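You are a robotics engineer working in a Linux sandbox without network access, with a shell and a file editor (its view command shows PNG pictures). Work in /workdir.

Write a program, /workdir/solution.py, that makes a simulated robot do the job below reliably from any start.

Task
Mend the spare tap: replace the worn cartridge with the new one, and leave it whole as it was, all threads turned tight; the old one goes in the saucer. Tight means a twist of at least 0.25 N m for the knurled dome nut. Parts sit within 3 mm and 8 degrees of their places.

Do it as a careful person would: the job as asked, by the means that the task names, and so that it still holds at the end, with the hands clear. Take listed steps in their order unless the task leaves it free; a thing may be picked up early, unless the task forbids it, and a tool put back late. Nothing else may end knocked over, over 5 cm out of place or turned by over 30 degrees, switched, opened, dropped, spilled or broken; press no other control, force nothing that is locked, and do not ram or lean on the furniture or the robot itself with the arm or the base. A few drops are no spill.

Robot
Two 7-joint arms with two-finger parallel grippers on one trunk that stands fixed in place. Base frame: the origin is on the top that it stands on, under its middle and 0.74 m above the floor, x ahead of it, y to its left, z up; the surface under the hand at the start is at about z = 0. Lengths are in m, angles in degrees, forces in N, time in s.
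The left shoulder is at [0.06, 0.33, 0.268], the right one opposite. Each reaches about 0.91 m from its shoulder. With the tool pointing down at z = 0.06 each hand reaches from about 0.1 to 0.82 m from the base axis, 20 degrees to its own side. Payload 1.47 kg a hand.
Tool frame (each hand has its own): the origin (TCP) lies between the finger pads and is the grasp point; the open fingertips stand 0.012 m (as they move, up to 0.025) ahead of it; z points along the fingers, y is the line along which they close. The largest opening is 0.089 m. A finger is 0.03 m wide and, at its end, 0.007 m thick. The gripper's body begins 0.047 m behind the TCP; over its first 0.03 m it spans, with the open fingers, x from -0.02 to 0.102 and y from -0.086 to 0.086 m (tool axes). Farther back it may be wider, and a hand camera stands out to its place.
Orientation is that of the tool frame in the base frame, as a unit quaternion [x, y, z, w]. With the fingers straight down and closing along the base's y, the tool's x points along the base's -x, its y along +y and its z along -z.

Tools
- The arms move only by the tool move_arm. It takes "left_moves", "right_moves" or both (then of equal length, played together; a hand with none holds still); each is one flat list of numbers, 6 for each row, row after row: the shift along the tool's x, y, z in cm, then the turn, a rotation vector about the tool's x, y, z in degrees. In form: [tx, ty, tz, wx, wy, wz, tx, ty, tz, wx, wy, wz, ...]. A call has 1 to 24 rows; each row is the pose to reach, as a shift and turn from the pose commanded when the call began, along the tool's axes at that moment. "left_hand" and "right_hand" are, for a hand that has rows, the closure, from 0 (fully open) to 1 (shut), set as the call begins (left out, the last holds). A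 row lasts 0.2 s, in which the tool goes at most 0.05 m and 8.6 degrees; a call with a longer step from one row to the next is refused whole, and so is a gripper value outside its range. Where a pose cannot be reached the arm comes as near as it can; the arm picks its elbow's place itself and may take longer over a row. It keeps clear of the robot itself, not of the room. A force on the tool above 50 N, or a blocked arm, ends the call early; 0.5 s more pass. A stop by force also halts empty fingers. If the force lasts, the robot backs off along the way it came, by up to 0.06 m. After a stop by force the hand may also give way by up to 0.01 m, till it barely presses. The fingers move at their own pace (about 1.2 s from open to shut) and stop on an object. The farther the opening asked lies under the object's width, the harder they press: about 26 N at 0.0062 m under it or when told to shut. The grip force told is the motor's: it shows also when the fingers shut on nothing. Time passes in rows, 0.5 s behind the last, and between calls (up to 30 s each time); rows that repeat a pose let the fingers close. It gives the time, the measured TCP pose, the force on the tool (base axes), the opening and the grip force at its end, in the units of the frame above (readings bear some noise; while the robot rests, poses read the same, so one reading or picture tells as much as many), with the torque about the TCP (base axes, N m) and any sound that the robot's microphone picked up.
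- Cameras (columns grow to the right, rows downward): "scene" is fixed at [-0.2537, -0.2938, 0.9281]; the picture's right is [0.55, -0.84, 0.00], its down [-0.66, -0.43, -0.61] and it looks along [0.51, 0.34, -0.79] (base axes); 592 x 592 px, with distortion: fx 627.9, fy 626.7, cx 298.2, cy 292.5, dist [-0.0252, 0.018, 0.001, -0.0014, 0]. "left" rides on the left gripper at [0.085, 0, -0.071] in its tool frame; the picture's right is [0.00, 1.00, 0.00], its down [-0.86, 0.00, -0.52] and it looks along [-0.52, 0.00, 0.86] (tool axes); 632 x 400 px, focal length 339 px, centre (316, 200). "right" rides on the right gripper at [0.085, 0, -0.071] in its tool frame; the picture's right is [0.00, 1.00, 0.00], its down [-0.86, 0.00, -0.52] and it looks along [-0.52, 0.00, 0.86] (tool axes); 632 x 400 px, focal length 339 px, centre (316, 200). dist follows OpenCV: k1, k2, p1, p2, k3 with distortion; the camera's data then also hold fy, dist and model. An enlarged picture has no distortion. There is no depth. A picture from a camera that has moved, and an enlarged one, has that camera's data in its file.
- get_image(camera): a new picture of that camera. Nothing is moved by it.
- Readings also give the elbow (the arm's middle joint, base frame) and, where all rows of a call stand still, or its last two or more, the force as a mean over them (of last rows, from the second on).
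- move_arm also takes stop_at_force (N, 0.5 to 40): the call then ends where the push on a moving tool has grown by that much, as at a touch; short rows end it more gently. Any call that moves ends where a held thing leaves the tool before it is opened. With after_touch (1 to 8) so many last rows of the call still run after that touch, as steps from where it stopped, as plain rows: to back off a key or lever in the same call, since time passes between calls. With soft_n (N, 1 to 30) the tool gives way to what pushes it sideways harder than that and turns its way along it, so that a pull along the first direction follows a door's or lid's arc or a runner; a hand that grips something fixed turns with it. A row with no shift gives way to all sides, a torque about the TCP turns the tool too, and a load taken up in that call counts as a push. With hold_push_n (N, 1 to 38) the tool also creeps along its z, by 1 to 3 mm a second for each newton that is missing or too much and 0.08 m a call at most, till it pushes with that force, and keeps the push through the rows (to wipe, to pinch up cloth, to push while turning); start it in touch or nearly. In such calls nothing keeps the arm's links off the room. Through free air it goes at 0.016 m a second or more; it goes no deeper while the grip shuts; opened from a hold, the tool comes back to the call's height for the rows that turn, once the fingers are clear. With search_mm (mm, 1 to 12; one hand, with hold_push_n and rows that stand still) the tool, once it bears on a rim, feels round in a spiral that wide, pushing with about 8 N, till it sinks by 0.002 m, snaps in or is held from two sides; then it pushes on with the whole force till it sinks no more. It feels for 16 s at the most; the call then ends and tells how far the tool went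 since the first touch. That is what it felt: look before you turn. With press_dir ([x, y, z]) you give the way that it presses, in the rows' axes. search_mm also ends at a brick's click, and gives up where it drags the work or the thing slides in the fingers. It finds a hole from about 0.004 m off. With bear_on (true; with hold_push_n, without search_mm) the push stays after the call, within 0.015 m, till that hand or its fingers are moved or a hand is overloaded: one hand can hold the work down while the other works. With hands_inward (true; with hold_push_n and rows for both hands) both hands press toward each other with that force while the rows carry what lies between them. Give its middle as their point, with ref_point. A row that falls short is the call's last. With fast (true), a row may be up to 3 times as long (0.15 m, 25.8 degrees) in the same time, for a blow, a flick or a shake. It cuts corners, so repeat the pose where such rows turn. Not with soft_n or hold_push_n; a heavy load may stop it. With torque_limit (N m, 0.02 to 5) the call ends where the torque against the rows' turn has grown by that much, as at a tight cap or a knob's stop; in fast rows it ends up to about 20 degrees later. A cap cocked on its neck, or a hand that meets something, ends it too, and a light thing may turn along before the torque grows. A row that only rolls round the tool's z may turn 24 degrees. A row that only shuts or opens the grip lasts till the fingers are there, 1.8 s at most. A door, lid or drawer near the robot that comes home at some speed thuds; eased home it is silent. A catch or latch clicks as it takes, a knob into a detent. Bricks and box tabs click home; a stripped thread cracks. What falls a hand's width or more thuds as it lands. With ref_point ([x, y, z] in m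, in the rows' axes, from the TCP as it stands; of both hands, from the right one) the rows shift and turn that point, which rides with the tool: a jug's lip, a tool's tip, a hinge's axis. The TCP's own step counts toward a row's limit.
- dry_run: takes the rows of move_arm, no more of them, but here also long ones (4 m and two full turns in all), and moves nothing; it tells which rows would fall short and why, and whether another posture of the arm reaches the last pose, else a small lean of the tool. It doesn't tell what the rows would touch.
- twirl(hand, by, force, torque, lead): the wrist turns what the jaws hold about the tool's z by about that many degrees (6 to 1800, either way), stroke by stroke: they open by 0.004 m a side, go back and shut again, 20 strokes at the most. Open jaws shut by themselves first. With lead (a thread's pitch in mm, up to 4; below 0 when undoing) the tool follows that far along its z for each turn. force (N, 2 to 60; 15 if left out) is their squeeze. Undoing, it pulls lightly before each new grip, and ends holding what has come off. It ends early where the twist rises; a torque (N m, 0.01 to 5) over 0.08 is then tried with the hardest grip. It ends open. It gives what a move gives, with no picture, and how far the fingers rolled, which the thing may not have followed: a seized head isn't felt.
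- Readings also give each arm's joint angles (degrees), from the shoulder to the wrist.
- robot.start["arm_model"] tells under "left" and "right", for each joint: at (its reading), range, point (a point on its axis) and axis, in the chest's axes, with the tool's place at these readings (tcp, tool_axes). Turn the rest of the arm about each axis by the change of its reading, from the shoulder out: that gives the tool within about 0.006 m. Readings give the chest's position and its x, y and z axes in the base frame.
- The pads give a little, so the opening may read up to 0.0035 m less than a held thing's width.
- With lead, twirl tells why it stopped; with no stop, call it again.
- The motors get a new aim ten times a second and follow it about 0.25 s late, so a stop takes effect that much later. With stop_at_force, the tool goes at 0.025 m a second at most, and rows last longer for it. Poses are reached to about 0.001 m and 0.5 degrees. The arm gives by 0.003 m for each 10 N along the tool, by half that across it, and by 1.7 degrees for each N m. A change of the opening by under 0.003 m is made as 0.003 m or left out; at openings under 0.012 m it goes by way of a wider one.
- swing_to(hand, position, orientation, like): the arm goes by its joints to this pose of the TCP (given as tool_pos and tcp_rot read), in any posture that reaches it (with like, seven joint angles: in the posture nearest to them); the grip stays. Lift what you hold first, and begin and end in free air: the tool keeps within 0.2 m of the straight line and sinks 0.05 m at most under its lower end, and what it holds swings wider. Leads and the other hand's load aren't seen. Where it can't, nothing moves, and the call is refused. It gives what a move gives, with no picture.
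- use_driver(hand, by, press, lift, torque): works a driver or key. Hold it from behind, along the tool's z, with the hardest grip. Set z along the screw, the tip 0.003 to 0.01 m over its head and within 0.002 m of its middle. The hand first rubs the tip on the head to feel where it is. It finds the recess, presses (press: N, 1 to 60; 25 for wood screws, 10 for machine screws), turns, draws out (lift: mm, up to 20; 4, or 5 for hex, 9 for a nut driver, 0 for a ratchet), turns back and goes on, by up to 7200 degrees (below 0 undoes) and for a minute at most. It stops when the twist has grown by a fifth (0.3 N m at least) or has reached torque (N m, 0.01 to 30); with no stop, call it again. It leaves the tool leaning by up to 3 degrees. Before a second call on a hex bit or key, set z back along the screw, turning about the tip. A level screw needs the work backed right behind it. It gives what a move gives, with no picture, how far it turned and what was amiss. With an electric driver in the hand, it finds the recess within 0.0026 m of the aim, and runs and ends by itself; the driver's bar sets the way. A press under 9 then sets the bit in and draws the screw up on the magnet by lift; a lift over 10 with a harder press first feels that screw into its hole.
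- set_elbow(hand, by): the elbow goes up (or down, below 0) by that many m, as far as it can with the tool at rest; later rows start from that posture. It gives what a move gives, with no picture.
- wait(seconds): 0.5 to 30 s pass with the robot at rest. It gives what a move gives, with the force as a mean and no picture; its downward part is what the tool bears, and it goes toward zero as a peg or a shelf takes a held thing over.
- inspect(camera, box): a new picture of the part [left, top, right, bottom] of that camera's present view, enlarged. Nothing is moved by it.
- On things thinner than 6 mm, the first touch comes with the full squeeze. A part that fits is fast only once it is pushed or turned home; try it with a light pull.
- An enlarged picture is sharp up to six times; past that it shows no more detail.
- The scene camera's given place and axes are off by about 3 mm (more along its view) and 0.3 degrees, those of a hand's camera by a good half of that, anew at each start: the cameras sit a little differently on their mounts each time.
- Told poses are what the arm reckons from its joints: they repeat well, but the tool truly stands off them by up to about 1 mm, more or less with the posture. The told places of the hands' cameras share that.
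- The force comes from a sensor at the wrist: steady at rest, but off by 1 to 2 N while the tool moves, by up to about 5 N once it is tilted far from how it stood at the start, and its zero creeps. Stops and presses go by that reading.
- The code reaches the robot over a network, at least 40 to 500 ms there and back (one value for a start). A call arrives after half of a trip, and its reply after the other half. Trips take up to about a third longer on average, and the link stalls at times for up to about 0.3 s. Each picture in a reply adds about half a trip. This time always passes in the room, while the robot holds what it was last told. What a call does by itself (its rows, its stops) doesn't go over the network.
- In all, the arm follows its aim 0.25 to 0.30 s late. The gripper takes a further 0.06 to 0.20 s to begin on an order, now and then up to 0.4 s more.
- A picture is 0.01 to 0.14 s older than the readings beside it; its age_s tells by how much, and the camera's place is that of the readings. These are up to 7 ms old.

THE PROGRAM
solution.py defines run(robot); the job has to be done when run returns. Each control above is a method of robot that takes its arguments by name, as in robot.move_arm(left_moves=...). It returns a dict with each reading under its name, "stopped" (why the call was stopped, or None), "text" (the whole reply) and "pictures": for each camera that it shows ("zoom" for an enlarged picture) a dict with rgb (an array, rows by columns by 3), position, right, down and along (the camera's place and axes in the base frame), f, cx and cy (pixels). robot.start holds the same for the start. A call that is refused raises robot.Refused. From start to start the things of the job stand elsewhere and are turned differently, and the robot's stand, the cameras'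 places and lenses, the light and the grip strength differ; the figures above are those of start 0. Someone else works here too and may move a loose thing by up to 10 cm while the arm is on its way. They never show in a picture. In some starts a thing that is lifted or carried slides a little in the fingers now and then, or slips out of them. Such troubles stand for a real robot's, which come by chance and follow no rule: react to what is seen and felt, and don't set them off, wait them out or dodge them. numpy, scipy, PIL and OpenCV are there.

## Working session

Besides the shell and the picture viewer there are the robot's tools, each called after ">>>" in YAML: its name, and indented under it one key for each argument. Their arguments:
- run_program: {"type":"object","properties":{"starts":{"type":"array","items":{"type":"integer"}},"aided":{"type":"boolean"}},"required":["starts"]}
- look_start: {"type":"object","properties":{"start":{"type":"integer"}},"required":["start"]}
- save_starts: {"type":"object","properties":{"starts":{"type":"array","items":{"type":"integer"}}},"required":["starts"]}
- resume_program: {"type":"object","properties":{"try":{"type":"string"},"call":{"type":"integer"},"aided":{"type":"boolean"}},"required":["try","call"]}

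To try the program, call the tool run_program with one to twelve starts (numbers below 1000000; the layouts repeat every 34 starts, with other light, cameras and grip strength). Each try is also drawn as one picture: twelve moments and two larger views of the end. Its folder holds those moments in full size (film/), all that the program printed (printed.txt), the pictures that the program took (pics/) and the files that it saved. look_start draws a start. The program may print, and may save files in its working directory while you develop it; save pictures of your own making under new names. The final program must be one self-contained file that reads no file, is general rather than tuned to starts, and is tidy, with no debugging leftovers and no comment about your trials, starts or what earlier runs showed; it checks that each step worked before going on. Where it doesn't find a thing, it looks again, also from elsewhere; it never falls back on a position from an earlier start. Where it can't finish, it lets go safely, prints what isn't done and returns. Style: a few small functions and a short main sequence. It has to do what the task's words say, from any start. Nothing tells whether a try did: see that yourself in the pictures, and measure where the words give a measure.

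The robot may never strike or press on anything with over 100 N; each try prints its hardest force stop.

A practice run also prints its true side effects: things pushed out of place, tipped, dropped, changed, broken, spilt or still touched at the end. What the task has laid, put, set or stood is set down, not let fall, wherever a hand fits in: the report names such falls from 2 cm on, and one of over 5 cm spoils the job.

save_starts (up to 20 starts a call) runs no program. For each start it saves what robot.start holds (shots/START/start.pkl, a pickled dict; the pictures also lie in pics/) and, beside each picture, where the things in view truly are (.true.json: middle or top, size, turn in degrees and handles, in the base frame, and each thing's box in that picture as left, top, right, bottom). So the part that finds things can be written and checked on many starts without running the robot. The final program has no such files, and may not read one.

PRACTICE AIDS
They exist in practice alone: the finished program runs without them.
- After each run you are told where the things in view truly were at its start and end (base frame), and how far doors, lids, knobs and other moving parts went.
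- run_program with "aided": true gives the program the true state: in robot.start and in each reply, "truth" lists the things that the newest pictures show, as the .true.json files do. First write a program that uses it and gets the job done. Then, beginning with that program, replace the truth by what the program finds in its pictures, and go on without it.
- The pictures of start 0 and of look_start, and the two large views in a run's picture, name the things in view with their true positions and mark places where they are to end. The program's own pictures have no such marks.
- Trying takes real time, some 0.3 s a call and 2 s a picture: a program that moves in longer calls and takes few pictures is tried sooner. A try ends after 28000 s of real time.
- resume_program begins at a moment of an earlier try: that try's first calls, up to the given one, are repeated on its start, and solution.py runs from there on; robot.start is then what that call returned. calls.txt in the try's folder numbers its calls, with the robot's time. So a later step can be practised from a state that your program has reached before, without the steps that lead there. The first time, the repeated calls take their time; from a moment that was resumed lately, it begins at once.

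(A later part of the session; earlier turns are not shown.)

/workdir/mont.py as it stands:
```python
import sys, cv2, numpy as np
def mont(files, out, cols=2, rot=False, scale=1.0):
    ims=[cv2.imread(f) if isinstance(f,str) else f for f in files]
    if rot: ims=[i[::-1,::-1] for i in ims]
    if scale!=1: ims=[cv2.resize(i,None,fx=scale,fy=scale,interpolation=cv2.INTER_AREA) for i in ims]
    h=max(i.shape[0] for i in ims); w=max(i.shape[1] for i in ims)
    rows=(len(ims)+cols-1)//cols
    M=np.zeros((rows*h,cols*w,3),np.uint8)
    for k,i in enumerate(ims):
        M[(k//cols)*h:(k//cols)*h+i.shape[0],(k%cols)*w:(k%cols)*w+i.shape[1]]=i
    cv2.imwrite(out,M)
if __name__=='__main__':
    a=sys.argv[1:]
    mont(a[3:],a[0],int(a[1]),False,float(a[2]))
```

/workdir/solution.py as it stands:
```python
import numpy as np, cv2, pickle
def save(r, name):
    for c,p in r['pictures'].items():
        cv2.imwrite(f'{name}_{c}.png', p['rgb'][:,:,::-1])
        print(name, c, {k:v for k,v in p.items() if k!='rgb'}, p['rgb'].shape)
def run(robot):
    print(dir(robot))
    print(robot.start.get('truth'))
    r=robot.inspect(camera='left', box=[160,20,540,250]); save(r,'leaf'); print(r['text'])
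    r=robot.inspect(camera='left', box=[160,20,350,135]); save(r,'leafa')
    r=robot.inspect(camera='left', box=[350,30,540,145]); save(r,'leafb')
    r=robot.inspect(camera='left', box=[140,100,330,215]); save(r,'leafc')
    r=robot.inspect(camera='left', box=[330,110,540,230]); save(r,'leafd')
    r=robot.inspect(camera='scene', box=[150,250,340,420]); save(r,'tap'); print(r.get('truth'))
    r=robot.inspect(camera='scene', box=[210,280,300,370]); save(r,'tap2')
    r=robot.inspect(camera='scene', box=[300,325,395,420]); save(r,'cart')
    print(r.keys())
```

View /workdir/pics/a.png

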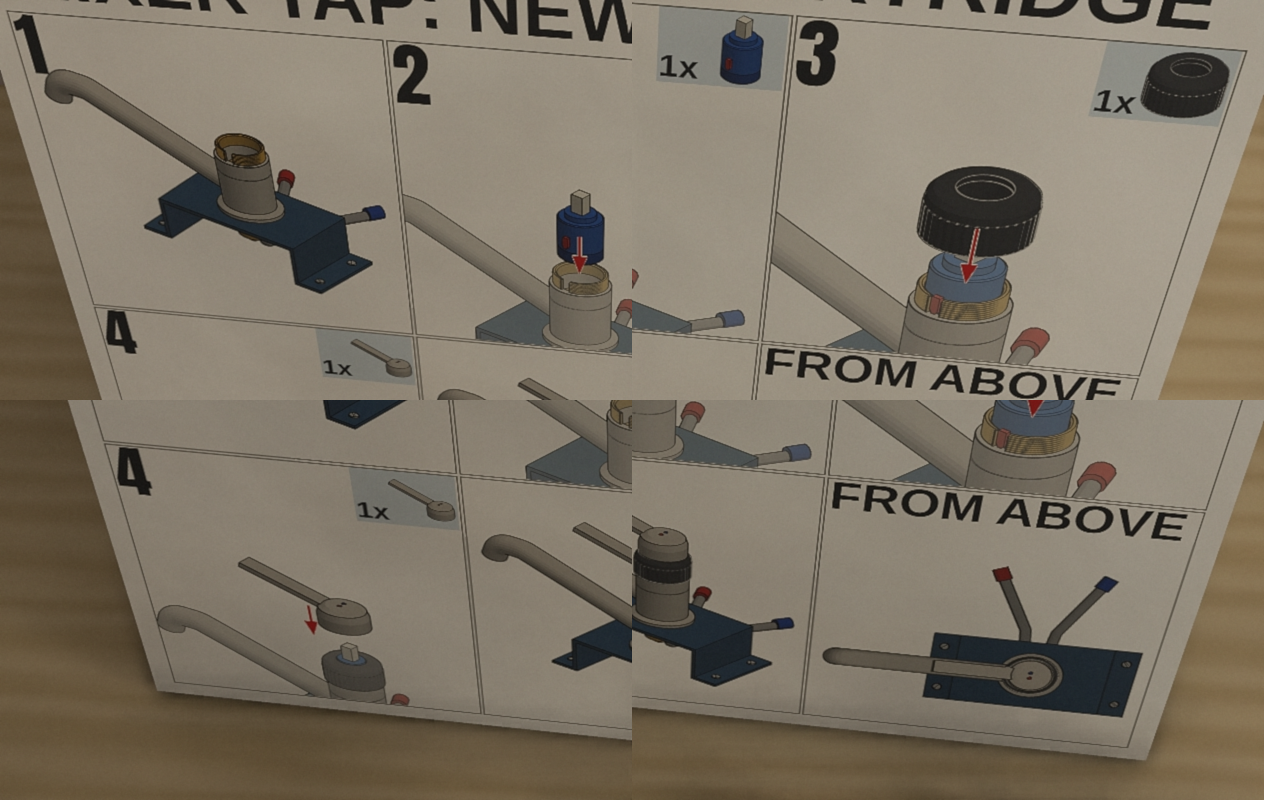

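View /workdir/pics/b.png

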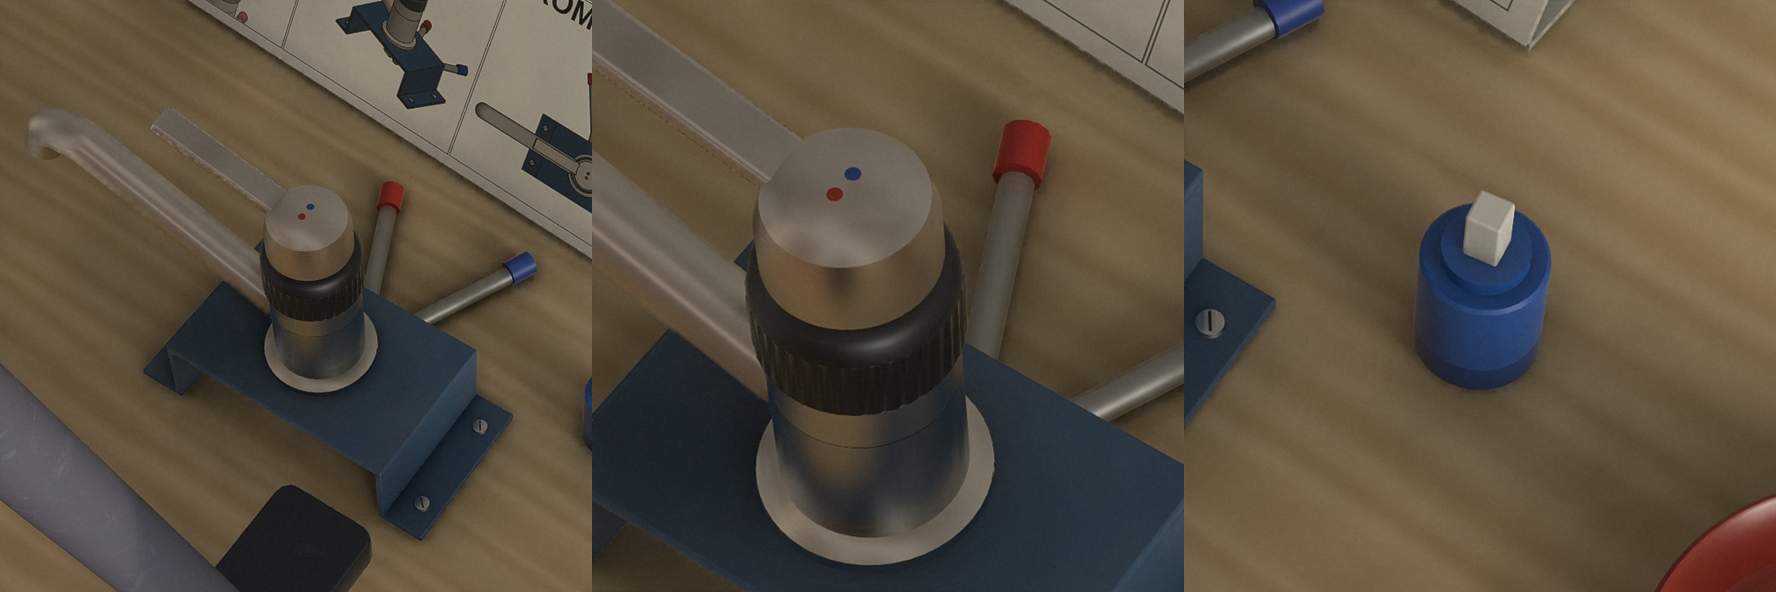

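```bash
cd /workdir; mkdir -p dev; cat > dev/base.py <<'EOF'
import numpy as np, cv2, pickle, time
from scipy.spatial.transform import Rotation as Rot
np.set_printoptions(precision=4, suppress=True, linewidth=160)
def down(yaw):
    c,s=np.cos(np.radians(yaw)),np.sin(np.radians(yaw))
    return np.array([[c,s,0],[s,-c,0],[0,0,-1.]])
class B:
    def __init__(s,robot):
        s.r=robot; s.last=dict(robot.start); s.n=0
    def call(s,name,quiet=False,**kw):
        r=getattr(s.r,name)(**kw); s.last.update(r); s.n+=1
        return r
    def pose(s,h):
        return np.array(s.last[h+'_tool_pos']), Rot.from_quat(s.last[h+'_tcp_rot']).as_matrix()
    def rows(s,h,p,R,step=0.045,astep=8):
        p0,R0=s.pose(h)
        d=R0.T@(np.array(p)-p0); w=Rot.from_matrix(R0.T@R).as_rotvec(degrees=True)
        n=max(1,int(np.ceil(max(np.linalg.norm(d)/step,np.linalg.norm(w)/astep))))
        return [np.r_[d*100,w]*k/n for k in range(1,n+1)]
    def go(s,h,p,R=None,step=0.045,hold=0,grip=None,**kw):
        if R is None: R=s.pose(h)[1]
        for _ in range(5):
            rows=s.rows(h,p,R,step); more=len(rows)>24
            rows=(rows+[rows[-1]]*hold)[:24]
            if grip is not None: kw[h+'_hand']=grip
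            r=s.call('move_arm',**{h+'_moves':[float(x) for x in np.ravel(rows)]},**kw)
            if not more or r['stopped']: break
        s.say(h,r,'go')
        return r
    def grip(s,h,c,n=1):
        r=s.call('move_arm',**{h+'_moves':[0.]*6*n,h+'_hand':c}); s.say(h,r,'grip'); return r
    def say(s,h,r,tag=''):
        L=s.last; R=s.pose(h)[1]
        print(s.n,tag,h,'t',L['time_s'],'p',L[h+'_tool_pos'],'yaw %.1f'%np.degrees(np.arctan2(R[1,0],R[0,0])),'F',L[h+'_wrist_force'],'T',L[h+'_torque'],'o',L[h+'_opening'],'g',L[h+'_grip_force'],'q',L[h+'_joint angles'],'STOP '+str(r['stopped']) if r['stopped'] else '')
    def pic(s,cam,name,box=None):
        r=s.call('inspect',camera=cam,box=box) if box else s.call('get_image',camera=cam)
        p=list(r['pictures'].values())[0]
        cv2.imwrite(name+'.png',p['rgb'][:,:,::-1]); pickle.dump((p,{k:v for k,v in s.last.items() if k!='pictures'}),open(name+'.pkl','wb'))
        return p
    def truth(s,name):
        for t in s.last.get('truth',[]):
            if t['name']==name: return t
EOF
cat > dev/e1.py <<'EOF'
def run(robot):
    b=B(robot); h='right'
    b.go('left',[0.25,0.55,0.45])
    r=b.go(h,[0.17,0.08,0.30],down(90)); print(r['text']); print(r.keys(), r['pictures'].keys())
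    b.pic(h,'a0')
    b.go(h,[0.17,0.08,0.21],down(90)); b.pic(h,'a1')
    b.go(h,[0.17,0.08,0.162],down(90),stop_at_force=5); b.pic(h,'a2')
    r=b.grip(h,1.0); print(r['text']);b.pic(h,'a3')
    for k in range(1,9):
        r=b.go(h,[0.17,0.08,0.162+0.003*k],down(90),hold=2)
    print(r['text'])
    b.go(h,[0.17,0.08,0.25],down(90)); b.pic(h,'a4'); print(b.last['truth'])
    b.pic('scene','a5',[190,250,320,380])
EOF
cat dev/base.py dev/e1.py > solution.py
```

```text
(no output)
```

>>> run_program:
  starts: [0]
  aided: true

```text
start 0: the program ran to its end; ended at 24 s after 20 calls; force stops 0; side effects: tap handle is still touched; picture: runs/005_start0/film.png
truly, at the start (base frame, m): new cartridge middle [0.238, -0.064, 0.033], turned 96.0 degrees; knurled dome nut middle [0.17, 0.08, 0.128], turned -90.0 degrees; tap handle middle [0.17, 0.115, 0.165], turned -90.0 degrees; scrap tray top [0.19, -0.21, 0.004], turned -90.0 degrees; leaflet middle [0.439, 0.171, 0.133], turned -95.0 degrees
truly, at the end (base frame, m): new cartridge middle [0.238, -0.064, 0.033], turned 96.0 degrees; knurled dome nut middle [0.17, 0.08, 0.128], turned -90.0 degrees; tap handle middle [0.171, 0.115, 0.251], turned -90.0 degrees; worn cartridge middle [0.169, 0.08, 0.129], turned -90.0 degrees; scrap tray top [0.19, -0.21, 0.004], turned -90.0 degrees; leaflet middle [0.439, 0.171, 0.133], turned -95.0 degrees; saucer middle [0.19, -0.21, 0.012], turned -90.0 degrees
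 g 25.4 q [57.2, -5.2, 17.4, 131.7, 2.2, 53.2, -17.0] 
14 go right t 18.8 p [0.17, 0.0795, 0.1776] yaw 90.2 F [0.2, 0.1, -1.2] T [-0.04, -0.01, 0.0] o 0.0424 g 25.0 q [57.2, -5.4, 17.4, 131.5, 2.3, 53.7, -17.1] 
15 go right t 20.0 p [0.1698, 0.0805, 0.1796] yaw 89.7 F [1.1, -1.5, -2.1] T [-0.06, -0.02, 0.01] o 0.0424 g 25.0 q [57.2, -5.1, 17.6, 130.7, 1.7, 54.5, -16.0] 
16 go right t 21.2 p [0.1698, 0.0801, 0.1834] yaw 90.2 F [0.2, 0.2, -1.2] T [-0.03, 0.02, -0.01] o 0.0424 g 25.2 q [57.2, -6.0, 17.5, 131.1, 2.0, 54.3, -16.8] 
17 go right t 22.4 p [0.1698, 0.0803, 0.1857] yaw 90.2 F [-0.1, 0.3, -1.3] T [-0.04, -0.01, -0.01] o 0.0424 g 25.2 q [57.2, -6.2, 17.5, 130.9, 2.1, 54.7, -16.8] 
time_s: 22.4
left_tool_pos: [0.2499, 0.5489, 0.4503]
left_tcp_rot: [0.0, 1.0, 0.0, 0.0]
left_wrist_force: [-0.2, 0.0, 0.2]
left_mean force: [-0.18, 0.01, 0.22]
left_torque: [0.01, -0.04, 0.0]
left_opening: 0.0888
left_grip_force: 0.0
left_joint angles: [67.2, -71.2, -30.3, 100.3, -45.8, 138.3, -160.9]
left_elbow: [-0.017, 0.5819, 0.4051]
right_tool_pos: [0.1698, 0.0803, 0.1857]
right_tcp_rot: [0.706, 0.708, 0.003, -0.001]
right_wrist_force: [-0.1, 0.3, -1.3]
right_mean force: [-0.07, 0.25, -1.2]
right_torque: [-0.04, -0.01, -0.01]
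right_opening: 0.0424
right_grip_force: 25.2
right_joint angles: [57.2, -6.2, 17.5, 130.9, 2.1, 54.7, -16.8]
right_elbow: [0.0569, -0.306, 0.565]
right joints allow a turn about the tool's z of: [190.0, -160.0]
chest position: [-0.0001, -0.0, 0.268]
chest axes: [[1.0, 0.0, 0.0], [0.0, 1.0, 0.0], [0.0, 0.0, 1.0]]
18 go right t 23.4 p [0.1704, 0.0801, 0.2499] yaw 89.7 F [0.6, 0.0, -1.2] T [0.0, 0.09, 0.0] o 0.0424 g 25.5 q [56.6, -9.4, 17.2, 122.9, 3.1, 66.6, -17.3] 
[{'name': 'new cartridge', 'centre': [0.238, -0.064, 0.033], 'size': [0.035, 0.038, 0.065], 'yaw': 96.0, 'tilt': 0, 'foot_top_z': [0.0, 0.065]}, {'name': 'knurled dome nut', 'centre': [0.17, 0.08, 0.128], 'size': [0.051, 0.051, 0.029], 'yaw': -90.0, 'tilt': 0, 'foot_top_z': [0.114, 0.143]}, {'name': 'tap handle', 'centre': [0.171, 0.115, 0.25], 'size': [0.112, 0.042, 0.042], 'yaw': -91.0, 'tilt': 0, 'foot_top_z': [0.229, 0.271]}, {'name': 'scrap tray', 'top': [0.19, -0.21, 0.004], 'size': [0.082, 0.082], 'yaw': -90.0}, {'name': 'leaflet', 'centre': [0.439, 0.171, 0.133], 'size': [0.42, 0.193, 0.265], 'yaw': -95.0, 'tilt': 0, 'foot_top_z': [0.0, 0.265]}, {'name': 'saucer', 'centre': [0.19, -0.21, 0.012], 'size': [0.128, 0.125, 0.023], 'yaw': -90.0, 'tilt': 0, 'foot_top_z': [0.0, 0.023]}]
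```

```bash
cd /workdir/runs/005_start0; cut -c1-220 printed.txt | grep -E "^[0-9]+ |dict_keys"; python3 /workdir/mont.py /workdir/pics/a.png 3 0.8 a0.png a1.png a2.png a3.png a4.png a5.png; ls pics | head -30
```

```text
1 go left t 3.4 p [0.2499, 0.5488, 0.4503] yaw 180.0 F [-0.1, 0.0, 0.1] T [0.01, -0.02, 0.0] o 0.0888 g 0.1 q [67.2, -71.2, -30.3, 100.3, -45.8, 138.3, -160.9] 
2 go right t 6.4 p [0.1692, 0.0803, 0.3002] yaw 89.8 F [0.0, 0.4, 0.1] T [-0.05, 0.0, 0.0] o 0.0888 g 0.0 q [57.9, -11.0, 15.8, 116.3, 2.8, 74.3, -17.1] 
dict_keys(['stopped', 'text', 'time_s', 'left_tool_pos', 'left_tcp_rot', 'left_wrist_force', 'left_torque', 'left_opening', 'left_grip_force', 'left_joint angles', 'left_elbow', 'right_tool_pos', 'right_tcp_rot', 'right_
4 go right t 7.7 p [0.1705, 0.0803, 0.2106] yaw 89.8 F [0.1, 0.1, 0.2] T [-0.02, 0.01, 0.0] o 0.0888 g 0.1 q [57.5, -7.8, 16.7, 128.1, 2.9, 59.2, -17.3] 
6 go right t 10.4 p [0.1698, 0.0794, 0.1612] yaw 90.4 F [0.0, 0.2, 0.1] T [-0.04, 0.01, 0.01] o 0.0888 g 0.1 q [57.3, -4.0, 17.4, 132.9, 1.8, 50.9, -16.9] 
8 grip right t 12.6 p [0.1701, 0.08, 0.1652] yaw 90.2 F [1.3, -1.3, 5.3] T [-0.1, 0.07, 0.03] o 0.0424 g 25.5 q [57.3, -4.3, 17.4, 132.6, 1.7, 51.3, -16.5] 
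10 go right t 14.0 p [0.1701, 0.08, 0.1652] yaw 90.2 F [0.8, -2.1, 7.1] T [-0.14, 0.05, 0.02] o 0.0424 g 25.6 q [57.3, -4.3, 17.4, 132.6, 1.7, 51.3, -16.5] 
11 go right t 15.2 p [0.1701, 0.0801, 0.1652] yaw 90.2 F [2.5, 0.7, 1.8] T [0.13, -0.05, 0.01] o 0.0424 g 25.3 q [57.3, -4.1, 17.5, 132.3, 1.5, 51.7, -16.3] 
12 go right t 16.4 p [0.1696, 0.0796, 0.1682] yaw 89.7 F [2.7, 3.2, -2.3] T [0.03, -0.06, 0.03] o 0.0424 g 24.7 q [57.2, -4.4, 17.6, 132.0, 1.5, 52.4, -15.8] 
13 go right t 17.6 p [0.1698, 0.0797, 0.1748] yaw 90.2 F [1.1, 1.2, -2.2] T [-0.04, 0.0, 0.0] o 0.0424 g 25.4 q [57.2, -5.2, 17.4, 131.7, 2.2, 53.2, -17.0] 
14 go right t 18.8 p [0.17, 0.0795, 0.1776] yaw 90.2 F [0.2, 0.1, -1.2] T [-0.04, -0.01, 0.0] o 0.0424 g 25.0 q [57.2, -5.4, 17.4, 131.5, 2.3, 53.7, -17.1] 
15 go right t 20.0 p [0.1698, 0.0805, 0.1796] yaw 89.7 F [1.1, -1.5, -2.1] T [-0.06, -0.02, 0.01] o 0.0424 g 25.0 q [57.2, -5.1, 17.6, 130.7, 1.7, 54.5, -16.0] 
16 go right t 21.2 p [0.1698, 0.0801, 0.1834] yaw 90.2 F [0.2, 0.2, -1.2] T [-0.03, 0.02, -0.01] o 0.0424 g 25.2 q [57.2, -6.0, 17.5, 131.1, 2.0, 54.3, -16.8] 
17 go right t 22.4 p [0.1698, 0.0803, 0.1857] yaw 90.2 F [-0.1, 0.3, -1.3] T [-0.04, -0.01, -0.01] o 0.0424 g 25.2 q [57.2, -6.2, 17.5, 130.9, 2.1, 54.7, -16.8] 
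18 go right t 23.4 p [0.1704, 0.0801, 0.2499] yaw 89.7 F [0.6, 0.0, -1.2] T [0.0, 0.09, 0.0] o 0.0424 g 25.5 q [56.6, -9.4, 17.2, 122.9, 3.1, 66.6, -17.3] 
000_left.json
000_left.png
000_right.json
000_right.png
000_scene.json
000_scene.png
004_right.json
004_right.png
006_right.json
006_right.png
008_right.json
008_right.png
011_right.json
011_right.png
022_right.json
022_right.png
023_zoom.json
023_zoom.png
```

View /workdir/pics/a.png

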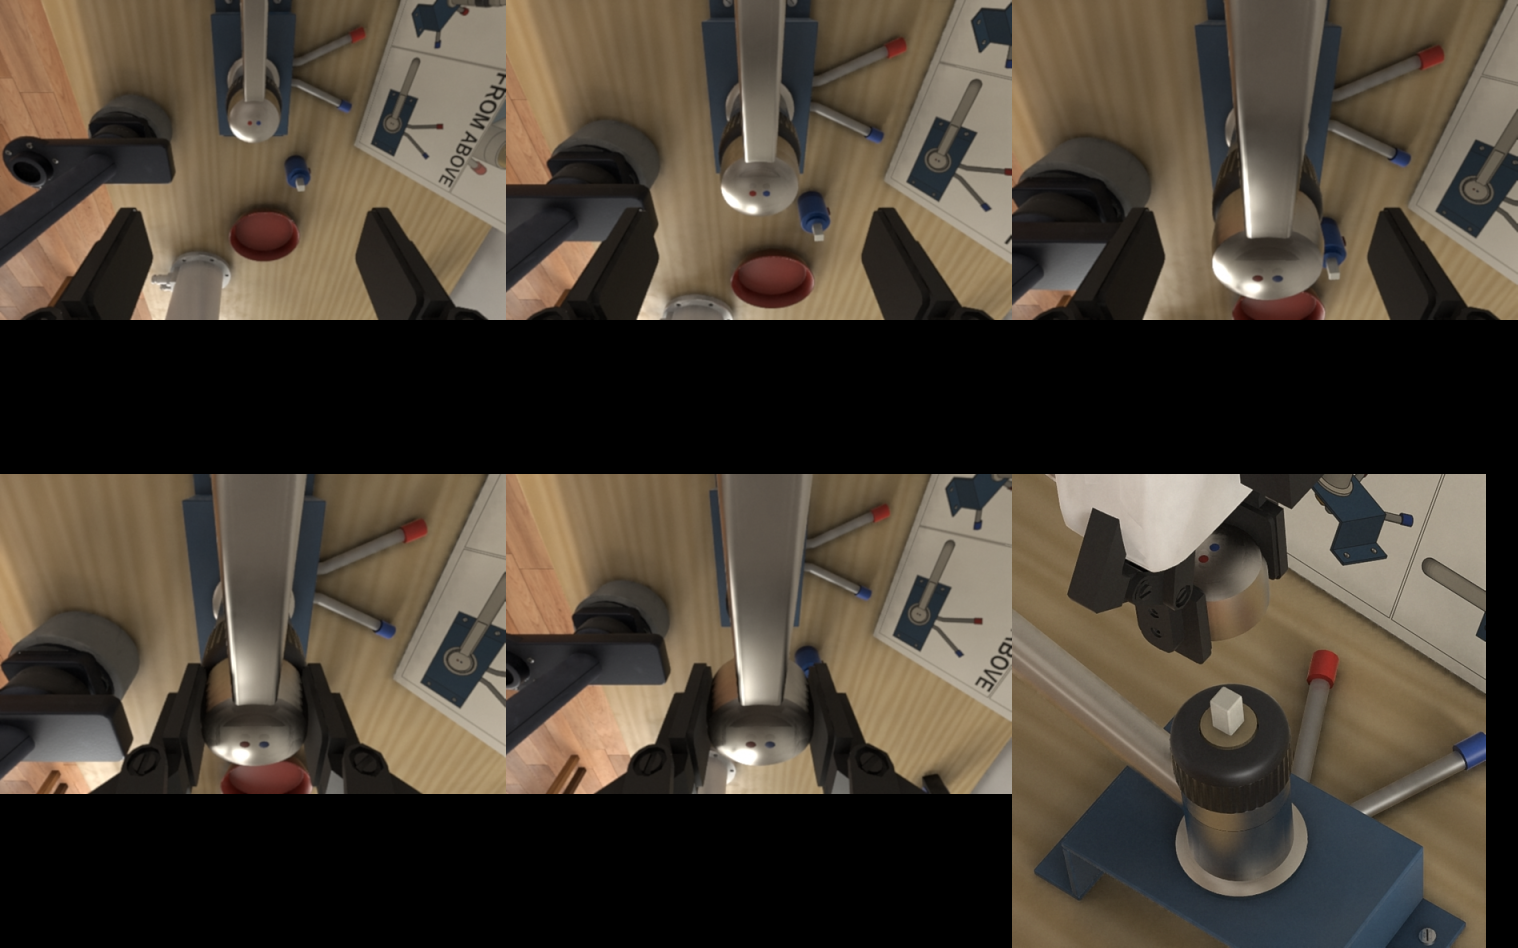

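```bash
cd /workdir; cat > dev/e1.py <<'EOF'
def short(r):
    return ' | '.join(l for l in r['text'].split('\n') if not l.startswith(('left_','right_','chest','time')))
def tr(b,*names):
    for n in names:
        t=b.truth(n); print('   ',n, t and {k:v for k,v in t.items() if k!='name'})
def run(robot):
    b=B(robot); h='right'
    b.go('left',[0.25,0.55,0.45])
    b.go(h,[0.17,0.08,0.30],down(90))
    b.go(h,[0.17,0.08,0.168],down(90))
    b.grip(h,1.0)
    b.go(h,[0.17,0.08,0.22],down(90),step=0.005)
    b.go(h,[0.36,-0.25,0.22],down(90))
    b.go(h,[0.36,-0.25,0.04],down(90))
    r=b.go(h,[0.36,-0.25,0.015],down(90),stop_at_force=3); print(short(r))
    b.grip(h,0.3)
    b.go(h,[0.36,-0.25,0.12],down(90)); b.pic(h,'a0'); tr(b,'tap handle')
    b.go(h,[0.36,-0.25,0.25],down(90),grip=0)
    b.go(h,[0.17,0.08,0.25],down(90))
    b.go(h,[0.17,0.08,0.18],down(90)); b.pic(h,'a1'); tr(b,'worn cartridge','knurled dome nut')
    b.go(h,[0.17,0.08,0.137],down(90)); b.pic(h,'a2')
    for k in range(6):
        r=b.call('twirl',hand=h,by=-360,lead=-1.5,force=30); b.say(h,r,'twirl'); print(short(r))
        b.pic(h,'b%d'%k); tr(b,'knurled dome nut')
        if r[h+'_grip_force']>5: break
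    b.go(h,[0.17,0.08,0.22],step=0.01); b.pic(h,'a3'); tr(b,'knurled dome nut','worn cartridge')
    b.pic('scene','a4',[210,290,300,380])
EOF
cat dev/base.py dev/e1.py > solution.py
```

```text
(no output)
```

>>> run_program:
  starts: [0]
  aided: true

```text
start 0: the program ran to its end; ended at 273 s after 32 calls; force stops 0; side effects: none; picture: runs/006_start0/film.png
truly, at the start (base frame, m): new cartridge middle [0.238, -0.064, 0.033], turned 96.0 degrees; knurled dome nut middle [0.17, 0.08, 0.128], turned -90.0 degrees; tap handle middle [0.17, 0.115, 0.165], turned -90.0 degrees; scrap tray top [0.19, -0.21, 0.004], turned -90.0 degrees; leaflet middle [0.439, 0.171, 0.133], turned -95.0 degrees
truly, at the end (base frame, m): new cartridge middle [0.238, -0.064, 0.033], turned 96.0 degrees; knurled dome nut middle [0.17, 0.08, 0.133], turned -57.0 degrees; tap handle middle [0.361, -0.217, 0.021], turned -90.0 degrees; worn cartridge middle [0.169, 0.08, 0.13], turned -90.0 degrees; scrap tray top [0.19, -0.21, 0.004], turned -90.0 degrees; leaflet middle [0.439, 0.171, 0.133], turned -95.0 degrees; saucer middle [0.19, -0.21, 0.012], turned -90.0 degrees
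.4, -1.5, 19.7, 134.7, 0.5, 46.5, -15.4] 
18 twirl right t 65.3 p [0.1702, 0.0801, 0.1382] yaw 90.0 F [-0.2, 0.0, -0.3] T [0.0, -0.03, 0.0] o 0.0643 g 0.0 q [47.4, -1.6, 27.2, 134.4, 1.7, 47.0, -16.6] 
fingers rolled: -360.0 | strokes: 4
    knurled dome nut {'centre': [0.17, 0.08, 0.13], 'size': [0.051, 0.051, 0.029], 'yaw': -90.0, 'tilt': 0, 'foot_top_z': [0.115, 0.144]}
20 twirl right t 102.2 p [0.1705, 0.08, 0.1403] yaw 90.4 F [-0.3, -0.2, 0.0] T [0.04, -0.04, 0.0] o 0.0643 g 0.0 q [43.3, -1.6, 31.3, 133.9, 2.1, 47.9, -17.3] 
fingers rolled: -360.0 | strokes: 4
    knurled dome nut {'centre': [0.17, 0.08, 0.131], 'size': [0.051, 0.051, 0.029], 'yaw': -89.0, 'tilt': 0, 'foot_top_z': [0.117, 0.146]}
22 twirl right t 139.0 p [0.1705, 0.0802, 0.142] yaw 90.4 F [-0.4, 0.2, -0.3] T [-0.04, -0.06, 0.01] o 0.0643 g 0.0 q [41.0, -1.9, 33.4, 133.8, 2.7, 48.1, -17.8] 
fingers rolled: -360.0 | strokes: 4
    knurled dome nut {'centre': [0.17, 0.08, 0.133], 'size': [0.051, 0.051, 0.029], 'yaw': -89.0, 'tilt': 0, 'foot_top_z': [0.118, 0.147]}
24 twirl right t 175.7 p [0.1707, 0.0799, 0.1441] yaw -149.9 F [-0.2, -0.1, 0.1] T [0.01, -0.02, 0.0] o 0.0648 g 0.1 q [42.8, -2.3, 31.3, 133.9, 3.8, 48.2, -138.5] 
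fingers rolled: -360.0 | strokes: 5
    knurled dome nut {'centre': [0.17, 0.08, 0.133], 'size': [0.051, 0.051, 0.029], 'yaw': -126.0, 'tilt': 0, 'foot_top_z': [0.118, 0.147]}
26 twirl right t 228.3 p [0.1705, 0.0798, 0.1472] yaw 148.6 F [-0.1, -0.1, 0.3] T [0.02, -0.02, 0.01] o 0.0653 g 0.0 q [40.6, -3.2, 33.4, 134.3, 4.5, 48.0, -77.6] 
fingers rolled: -360.0 | strokes: 6
    knurled dome nut {'centre': [0.17, 0.08, 0.133], 'size': [0.051, 0.051, 0.029], 'yaw': -60.0, 'tilt': 0, 'foot_top_z': [0.118, 0.147]}
28 twirl right t 271.0 p [0.1706, 0.0799, 0.1507] yaw 146.1 F [-0.1, 0.1, 0.0] T [0.0, -0.02, 0.0] o 0.0655 g 0.1 q [40.5, -3.2, 33.4, 133.5, 4.8, 49.2, -75.5] 
fingers rolled: -360.0 | strokes: 4
    knurled dome nut {'centre': [0.17, 0.08, 0.133], 'size': [0.051, 0.051, 0.029], 'yaw': -57.0, 'tilt': 0, 'foot_top_z': [0.118, 0.147]}
30 go right t 273.2 p [0.1698, 0.0796, 0.2205] yaw 146.1 F [0.0, -0.2, -0.1] T [0.03, 0.01, 0.0] o 0.0655 g 0.0 q [40.6, -9.6, 32.0, 127.1, 7.9, 61.3, -77.8] 
    knurled dome nut {'centre': [0.17, 0.08, 0.133], 'size': [0.051, 0.051, 0.029], 'yaw': -57.0, 'tilt': 0, 'foot_top_z': [0.118, 0.147]}
    worn cartridge {'centre': [0.169, 0.08, 0.13], 'size': [0.035, 0.038, 0.065], 'yaw': -90.0, 'tilt': 0, 'foot_top_z': [0.097, 0.162]}
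```

```bash
cd /workdir/runs/$(ls /workdir/runs | tail -1); cut -c1-420 printed.txt | tail -n +6; python3 /workdir/mont.py /workdir/pics/a.png 3 0.8 a0.png a1.png a2.png b0.png a3.png a4.png
```

```text
6 go right t 15.8 p [0.3599, -0.2493, 0.2198] yaw 90.0 F [0.0, 0.1, -1.1] T [-0.02, -0.01, 0.0] o 0.0424 g 25.9 q [38.7, -33.7, -20.8, 146.8, -12.5, 65.6, -63.6] 
7 go right t 18.0 p [0.3595, -0.2502, 0.0408] yaw 90.0 F [-0.1, 0.1, -1.0] T [-0.02, -0.02, 0.0] o 0.0424 g 25.9 q [41.5, -7.3, -28.3, 161.4, -8.2, 25.2, -69.2] 
8 go right t 19.6 p [0.361, -0.2508, 0.0242] yaw 90.0 F [-0.1, -0.2, 0.5] T [-0.02, 0.01, 0.02] o 0.0424 g 25.3 q [42.7, -2.7, -28.8, 161.4, -3.6, 21.0, -72.7] STOP stopped in row 1 (right hand): the force on the tool changed by as much as was asked; the commanded pose now lies on the row's line, as far along as the tool got
right joints allow a turn about the tool's z of: [250.0, -100.0] | stopped in row 1 (right hand): the force on the tool changed by as much as was asked; the commanded pose now lies on the row's line, as far along as the tool got
9 grip right t 20.8 p [0.361, -0.2508, 0.0241] yaw 90.0 F [-0.1, 0.3, -0.1] T [-0.04, -0.01, 0.01] o 0.0619 g 0.0 q [42.7, -2.7, -28.8, 161.4, -3.6, 21.0, -72.7] 
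10 go right t 22.0 p [0.3591, -0.2504, 0.1203] yaw 89.8 F [0.2, 0.4, 0.2] T [-0.06, 0.02, -0.02] o 0.0619 g 0.1 q [38.0, -23.8, -24.2, 157.7, -13.6, 44.8, -64.6] 
    tap handle {'centre': [0.361, -0.217, 0.021], 'size': [0.112, 0.042, 0.042], 'yaw': -90.0, 'tilt': 0, 'foot_top_z': [0.0, 0.042]}
12 go right t 23.4 p [0.3602, -0.2488, 0.2495] yaw 90.0 F [1.0, 0.2, 0.1] T [0.0, 0.13, 0.0] o 0.0888 g 0.0 q [37.6, -34.7, -18.7, 142.9, -11.2, 70.5, -64.2] 
13 go right t 25.9 p [0.1686, 0.0793, 0.2487] yaw 90.0 F [-0.1, 0.0, -0.1] T [0.01, -0.01, 0.0] o 0.0888 g 0.0 q [55.9, -10.0, 18.1, 123.7, 3.3, 65.9, -17.6] 
14 go right t 26.9 p [0.1703, 0.08, 0.18] yaw 90.0 F [0.2, 0.4, 0.1] T [-0.04, 0.02, 0.01] o 0.0888 g 0.1 q [55.5, -5.1, 19.0, 130.5, 2.4, 54.9, -17.0] 
    worn cartridge {'centre': [0.169, 0.08, 0.129], 'size': [0.035, 0.038, 0.065], 'yaw': -90.0, 'tilt': 0, 'foot_top_z': [0.097, 0.162]}
    knurled dome nut {'centre': [0.17, 0.08, 0.128], 'size': [0.051, 0.051, 0.029], 'yaw': -90.0, 'tilt': 0, 'foot_top_z': [0.114, 0.143]}
16 go right t 28.0 p [0.17, 0.0796, 0.1371] yaw 90.0 F [0.1, 0.3, -0.1] T [-0.05, 0.02, 0.01] o 0.0888 g 0.1 q [55.4, -1.5, 19.7, 134.7, 0.5, 46.5, -15.4] 
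18 twirl right t 65.3 p [0.1702, 0.0801, 0.1382] yaw 90.0 F [-0.2, 0.0, -0.3] T [0.0, -0.03, 0.0] o 0.0643 g 0.0 q [47.4, -1.6, 27.2, 134.4, 1.7, 47.0, -16.6] 
fingers rolled: -360.0 | strokes: 4
    knurled dome nut {'centre': [0.17, 0.08, 0.13], 'size': [0.051, 0.051, 0.029], 'yaw': -90.0, 'tilt': 0, 'foot_top_z': [0.115, 0.144]}
20 twirl right t 102.2 p [0.1705, 0.08, 0.1403] yaw 90.4 F [-0.3, -0.2, 0.0] T [0.04, -0.04, 0.0] o 0.0643 g 0.0 q [43.3, -1.6, 31.3, 133.9, 2.1, 47.9, -17.3] 
fingers rolled: -360.0 | strokes: 4
    knurled dome nut {'centre': [0.17, 0.08, 0.131], 'size': [0.051, 0.051, 0.029], 'yaw': -89.0, 'tilt': 0, 'foot_top_z': [0.117, 0.146]}
22 twirl right t 139.0 p [0.1705, 0.0802, 0.142] yaw 90.4 F [-0.4, 0.2, -0.3] T [-0.04, -0.06, 0.01] o 0.0643 g 0.0 q [41.0, -1.9, 33.4, 133.8, 2.7, 48.1, -17.8] 
fingers rolled: -360.0 | strokes: 4
    knurled dome nut {'centre': [0.17, 0.08, 0.133], 'size': [0.051, 0.051, 0.029], 'yaw': -89.0, 'tilt': 0, 'foot_top_z': [0.118, 0.147]}
24 twirl right t 175.7 p [0.1707, 0.0799, 0.1441] yaw -149.9 F [-0.2, -0.1, 0.1] T [0.01, -0.02, 0.0] o 0.0648 g 0.1 q [42.8, -2.3, 31.3, 133.9, 3.8, 48.2, -138.5] 
fingers rolled: -360.0 | strokes: 5
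    knurled dome nut {'centre': [0.17, 0.08, 0.133], 'size': [0.051, 0.051, 0.029], 'yaw': -126.0, 'tilt': 0, 'foot_top_z': [0.118, 0.147]}
26 twirl right t 228.3 p [0.1705, 0.0798, 0.1472] yaw 148.6 F [-0.1, -0.1, 0.3] T [0.02, -0.02, 0.01] o 0.0653 g 0.0 q [40.6, -3.2, 33.4, 134.3, 4.5, 48.0, -77.6] 
fingers rolled: -360.0 | strokes: 6
    knurled dome nut {'centre': [0.17, 0.08, 0.133], 'size': [0.051, 0.051, 0.029], 'yaw': -60.0, 'tilt': 0, 'foot_top_z': [0.118, 0.147]}
28 twirl right t 271.0 p [0.1706, 0.0799, 0.1507] yaw 146.1 F [-0.1, 0.1, 0.0] T [0.0, -0.02, 0.0] o 0.0655 g 0.1 q [40.5, -3.2, 33.4, 133.5, 4.8, 49.2, -75.5] 
fingers rolled: -360.0 | strokes: 4
    knurled dome nut {'centre': [0.17, 0.08, 0.133], 'size': [0.051, 0.051, 0.029], 'yaw': -57.0, 'tilt': 0, 'foot_top_z': [0.118, 0.147]}
30 go right t 273.2 p [0.1698, 0.0796, 0.2205] yaw 146.1 F [0.0, -0.2, -0.1] T [0.03, 0.01, 0.0] o 0.0655 g 0.0 q [40.6, -9.6, 32.0, 127.1, 7.9, 61.3, -77.8] 
    knurled dome nut {'centre': [0.17, 0.08, 0.133], 'size': [0.051, 0.051, 0.029], 'yaw': -57.0, 'tilt': 0, 'foot_top_z': [0.118, 0.147]}
    worn cartridge {'centre': [0.169, 0.08, 0.13], 'size': [0.035, 0.038, 0.065], 'yaw': -90.0, 'tilt': 0, 'foot_top_z': [0.097, 0.162]}
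```

View /workdir/pics/a.png

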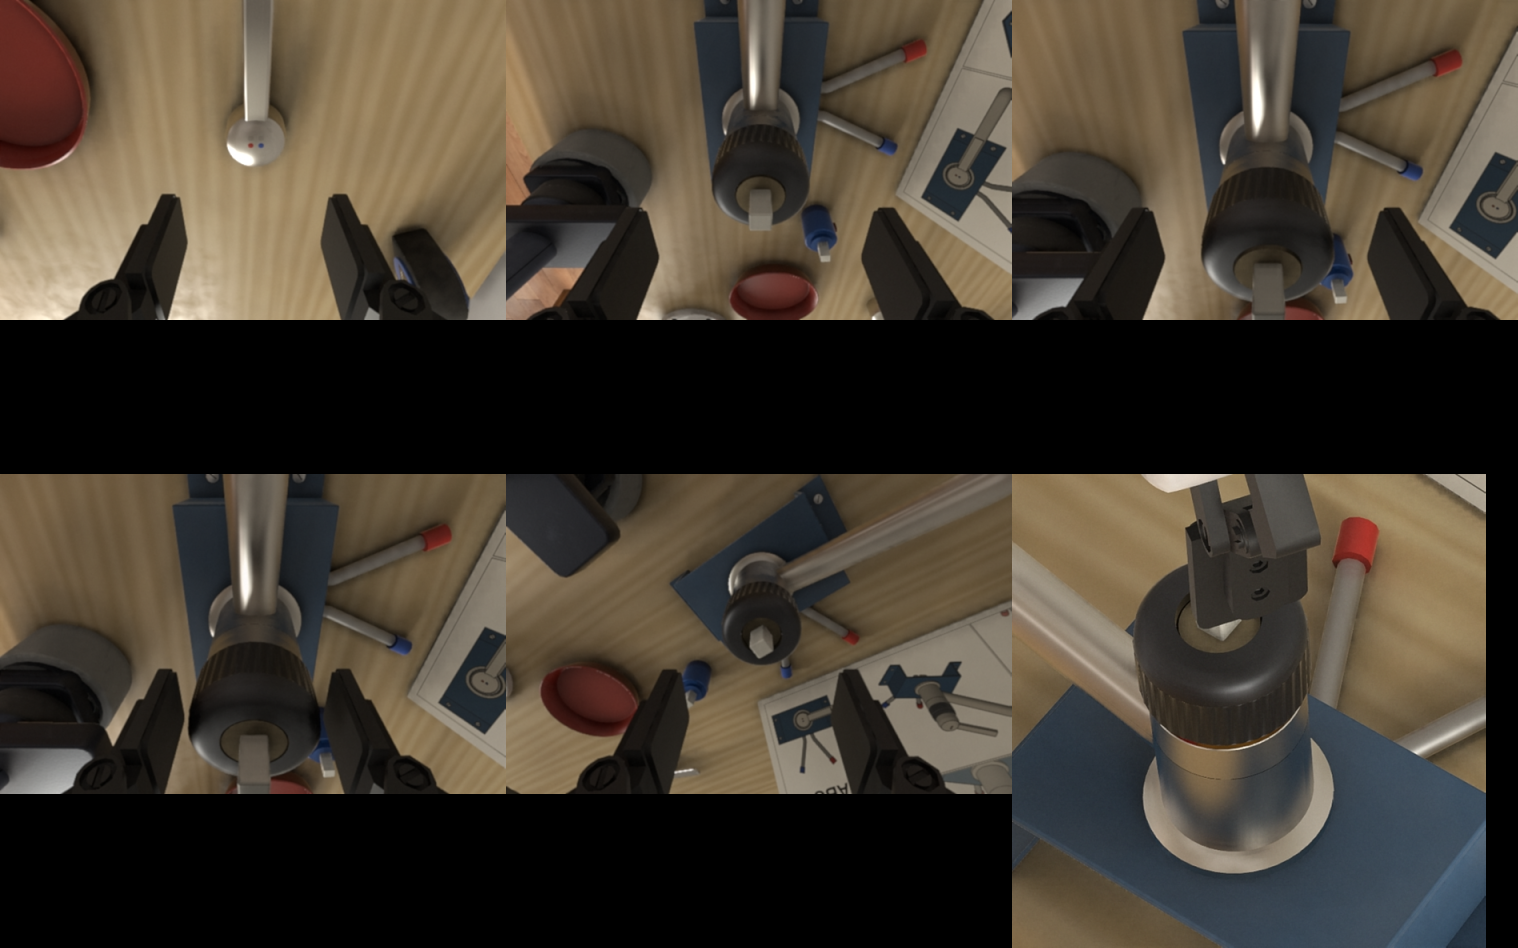

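```bash
cd /workdir; cat > dev/e0.py <<'EOF'
def short(r):
    return ' | '.join(l for l in r['text'].split('\n') if not l.startswith(('left_','right_','chest','time')))
def tr(b,*names):
    for n in names:
        t=b.truth(n); print('   ',n, t and {k:v for k,v in t.items() if k!='name'})
def roll(b,h,deg,step=24,dz=0,hold=0,**kw):
    n=int(np.ceil(abs(deg)/step))
    rows=[[0,0,dz*k/n,0,0,deg*k/n] for k in range(1,n+1)]
    rows+=[rows[-1]]*hold
    r=b.call('move_arm',**{h+'_moves':[float(x) for x in np.ravel(rows)]},**kw); b.say(h,r,'roll'); return r
EOF
cat > dev/e1.py <<'EOF'
def run(robot):
    b=B(robot); h='right'
    roll(b,h,170)
    for k in range(4):
        b.grip(h,1.0)
        if k==0:
            for j in range(4): roll(b,h,-2,step=2,hold=1)
            r=roll(b,h,-292)
        else: r=roll(b,h,-300)
        print(short(r))
        if k<3:
            b.grip(h,0.26)
            r=roll(b,h,300)
            b.call('move_arm',right_moves=[0,0,-0.125,0,0,0])
    b.pic(h,'a0'); tr(b,'knurled dome nut')
    r=b.go(h,b.pose(h)[0]+[0,0,0.02],stop_at_force=6); print(short(r))
    b.go(h,[0.17,0.08,0.22],step=0.02); b.pic(h,'a1'); tr(b,'knurled dome nut','worn cartridge')
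    b.go(h,[0.33,-0.12,0.30],down(90))
    b.go(h,[0.33,-0.12,0.04],down(90))
    r=b.go(h,[0.33,-0.12,0.01],down(90),stop_at_force=3)
    b.grip(h,0.2)
    b.go(h,[0.33,-0.12,0.12],down(90)); b.pic(h,'a2'); tr(b,'knurled dome nut')
    b.go(h,[0.33,-0.12,0.25],down(90))
    b.go(h,[0.17,0.08,0.25],down(180))
    b.go(h,[0.17,0.08,0.19],down(180)); b.pic(h,'a3'); tr(b,'worn cartridge')
    b.pic('scene','a4',[210,290,300,380])
    b.pic(h,'a5',[236,110,396,270])
EOF
cat dev/base.py dev/e0.py dev/e1.py > solution.py; cat runs/006_start0/calls.txt | head -20
```

```text
1 3.4 s move_arm
2 6.4 s move_arm
3 7.6 s move_arm
4 9.9 s move_arm
5 12.7 s move_arm
6 15.8 s move_arm
7 18.0 s move_arm
8 19.6 s move_arm
9 20.8 s move_arm
10 22.0 s move_arm
11 22.1 s get_image
12 23.4 s move_arm
13 25.9 s move_arm
14 26.9 s move_arm
15 27.0 s get_image
16 28.0 s move_arm
17 28.1 s get_image
18 65.3 s twirl
19 65.4 s get_image
20 102.2 s twirl
```

>>> resume_program:
  try: "runs/006_start0"
  call: 16
  aided: true

```text
start 0: the program ran to its end; ended at 90 s after 38 calls; force stops 0; side effects: none; picture: runs/007_start0/film.png
truly, at the start (base frame, m): new cartridge middle [0.238, -0.064, 0.033], turned 96.0 degrees; knurled dome nut middle [0.17, 0.08, 0.128], turned -90.0 degrees; tap handle middle [0.17, 0.115, 0.165], turned -90.0 degrees; scrap tray top [0.19, -0.21, 0.004], turned -90.0 degrees; leaflet middle [0.439, 0.171, 0.133], turned -95.0 degrees
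truly, at the end (base frame, m): new cartridge middle [0.238, -0.064, 0.033], turned 96.0 degrees; knurled dome nut middle [0.33, -0.12, 0.015], turned -96.0 degrees; tap handle middle [0.361, -0.217, 0.021], turned -90.0 degrees; worn cartridge middle [0.169, 0.08, 0.13], turned -90.0 degrees; leaflet middle [0.439, 0.171, 0.133], turned -95.0 degrees; saucer middle [0.19, -0.21, 0.012], turned -90.0 degrees
nut {'centre': [0.17, 0.08, 0.133], 'size': [0.051, 0.051, 0.029], 'yaw': 32.0, 'tilt': 0, 'foot_top_z': [0.118, 0.147]}
24 go right t 72.5 p [0.1703, 0.0798, 0.1608] yaw -139.8 F [0.0, 0.0, -1.2] T [0.01, -0.01, -0.01] o 0.052 g 24.9 q [44.4, -4.3, 30.3, 132.9, 2.8, 50.7, -147.4] 
right joints allow a turn about the tool's z of: [320.0, -20.0]
25 go right t 73.7 p [0.1697, 0.0798, 0.2202] yaw -139.8 F [-0.1, -0.1, -1.1] T [0.02, -0.01, 0.0] o 0.0516 g 25.3 q [44.5, -9.4, 29.2, 127.2, 5.2, 60.9, -149.4] 
    knurled dome nut {'centre': [0.17, 0.08, 0.211], 'size': [0.051, 0.051, 0.029], 'yaw': 34.0, 'tilt': 0, 'foot_top_z': [0.196, 0.225]}
    worn cartridge {'centre': [0.169, 0.08, 0.13], 'size': [0.035, 0.038, 0.065], 'yaw': -90.0, 'tilt': 0, 'foot_top_z': [0.097, 0.162]}
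27 go right t 77.9 p [0.3297, -0.1205, 0.3003] yaw 90.0 F [0.1, -0.5, -1.2] T [0.05, 0.01, -0.02] o 0.0516 g 24.2 q [14.2, -28.8, 19.0, 130.5, 9.1, 77.0, -61.1] 
28 go right t 79.8 p [0.3292, -0.1195, 0.0406] yaw 90.0 F [0.1, -0.1, -0.9] T [0.01, 0.0, 0.01] o 0.0516 g 24.9 q [12.5, -1.3, 25.8, 155.4, 0.7, 25.6, -52.3] 
29 go right t 81.4 p [0.3298, -0.12, 0.0231] yaw 90.0 F [-0.2, 0.0, -1.0] T [0.01, -0.04, 0.0] o 0.0516 g 24.6 q [12.0, 2.8, 25.2, 155.5, -2.5, 21.9, -50.5] STOP stopped in row 1 (right hand): the force on the tool changed by as much as was asked; the commanded pose now lies on the row's line, as far along as the tool got
30 grip right t 82.6 p [0.33, -0.1201, 0.0239] yaw 90.0 F [0.0, 0.1, -0.2] T [-0.01, 0.0, -0.01] o 0.0712 g 0.2 q [12.0, 2.6, 25.3, 155.5, -2.2, 22.1, -50.7] 
31 go right t 84.0 p [0.3295, -0.1191, 0.1197] yaw 89.9 F [0.0, 0.0, -0.5] T [0.0, 0.0, 0.01] o 0.0712 g 0.2 q [14.3, -16.1, 24.3, 151.7, 9.3, 43.4, -58.9] 
    knurled dome nut {'centre': [0.33, -0.12, 0.015], 'size': [0.051, 0.051, 0.029], 'yaw': -96.0, 'tilt': 0, 'foot_top_z': [0.0, 0.029]}
33 go right t 85.3 p [0.3305, -0.1204, 0.2497] yaw 89.9 F [0.1, 0.0, -0.1] T [0.02, 0.01, 0.0] o 0.0712 g 0.1 q [15.3, -27.6, 19.5, 138.0, 9.4, 68.4, -60.6] 
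34 go right t 88.3 p [0.1698, 0.0803, 0.251] yaw -179.9 F [-0.1, 0.0, -0.5] T [0.0, -0.02, 0.0] o 0.0712 g 0.1 q [41.7, -10.8, 31.1, 122.9, 6.3, 66.8, -110.4] 
35 go right t 89.3 p [0.1701, 0.0802, 0.1909] yaw 179.9 F [-0.3, 0.1, 0.1] T [-0.01, -0.04, 0.01] o 0.0712 g 0.1 q [41.8, -7.3, 32.2, 130.2, 5.1, 55.9, -109.1] 
    worn cartridge {'centre': [0.169, 0.08, 0.13], 'size': [0.035, 0.038, 0.065], 'yaw': -90.0, 'tilt': 0, 'foot_top_z': [0.097, 0.162]}
```

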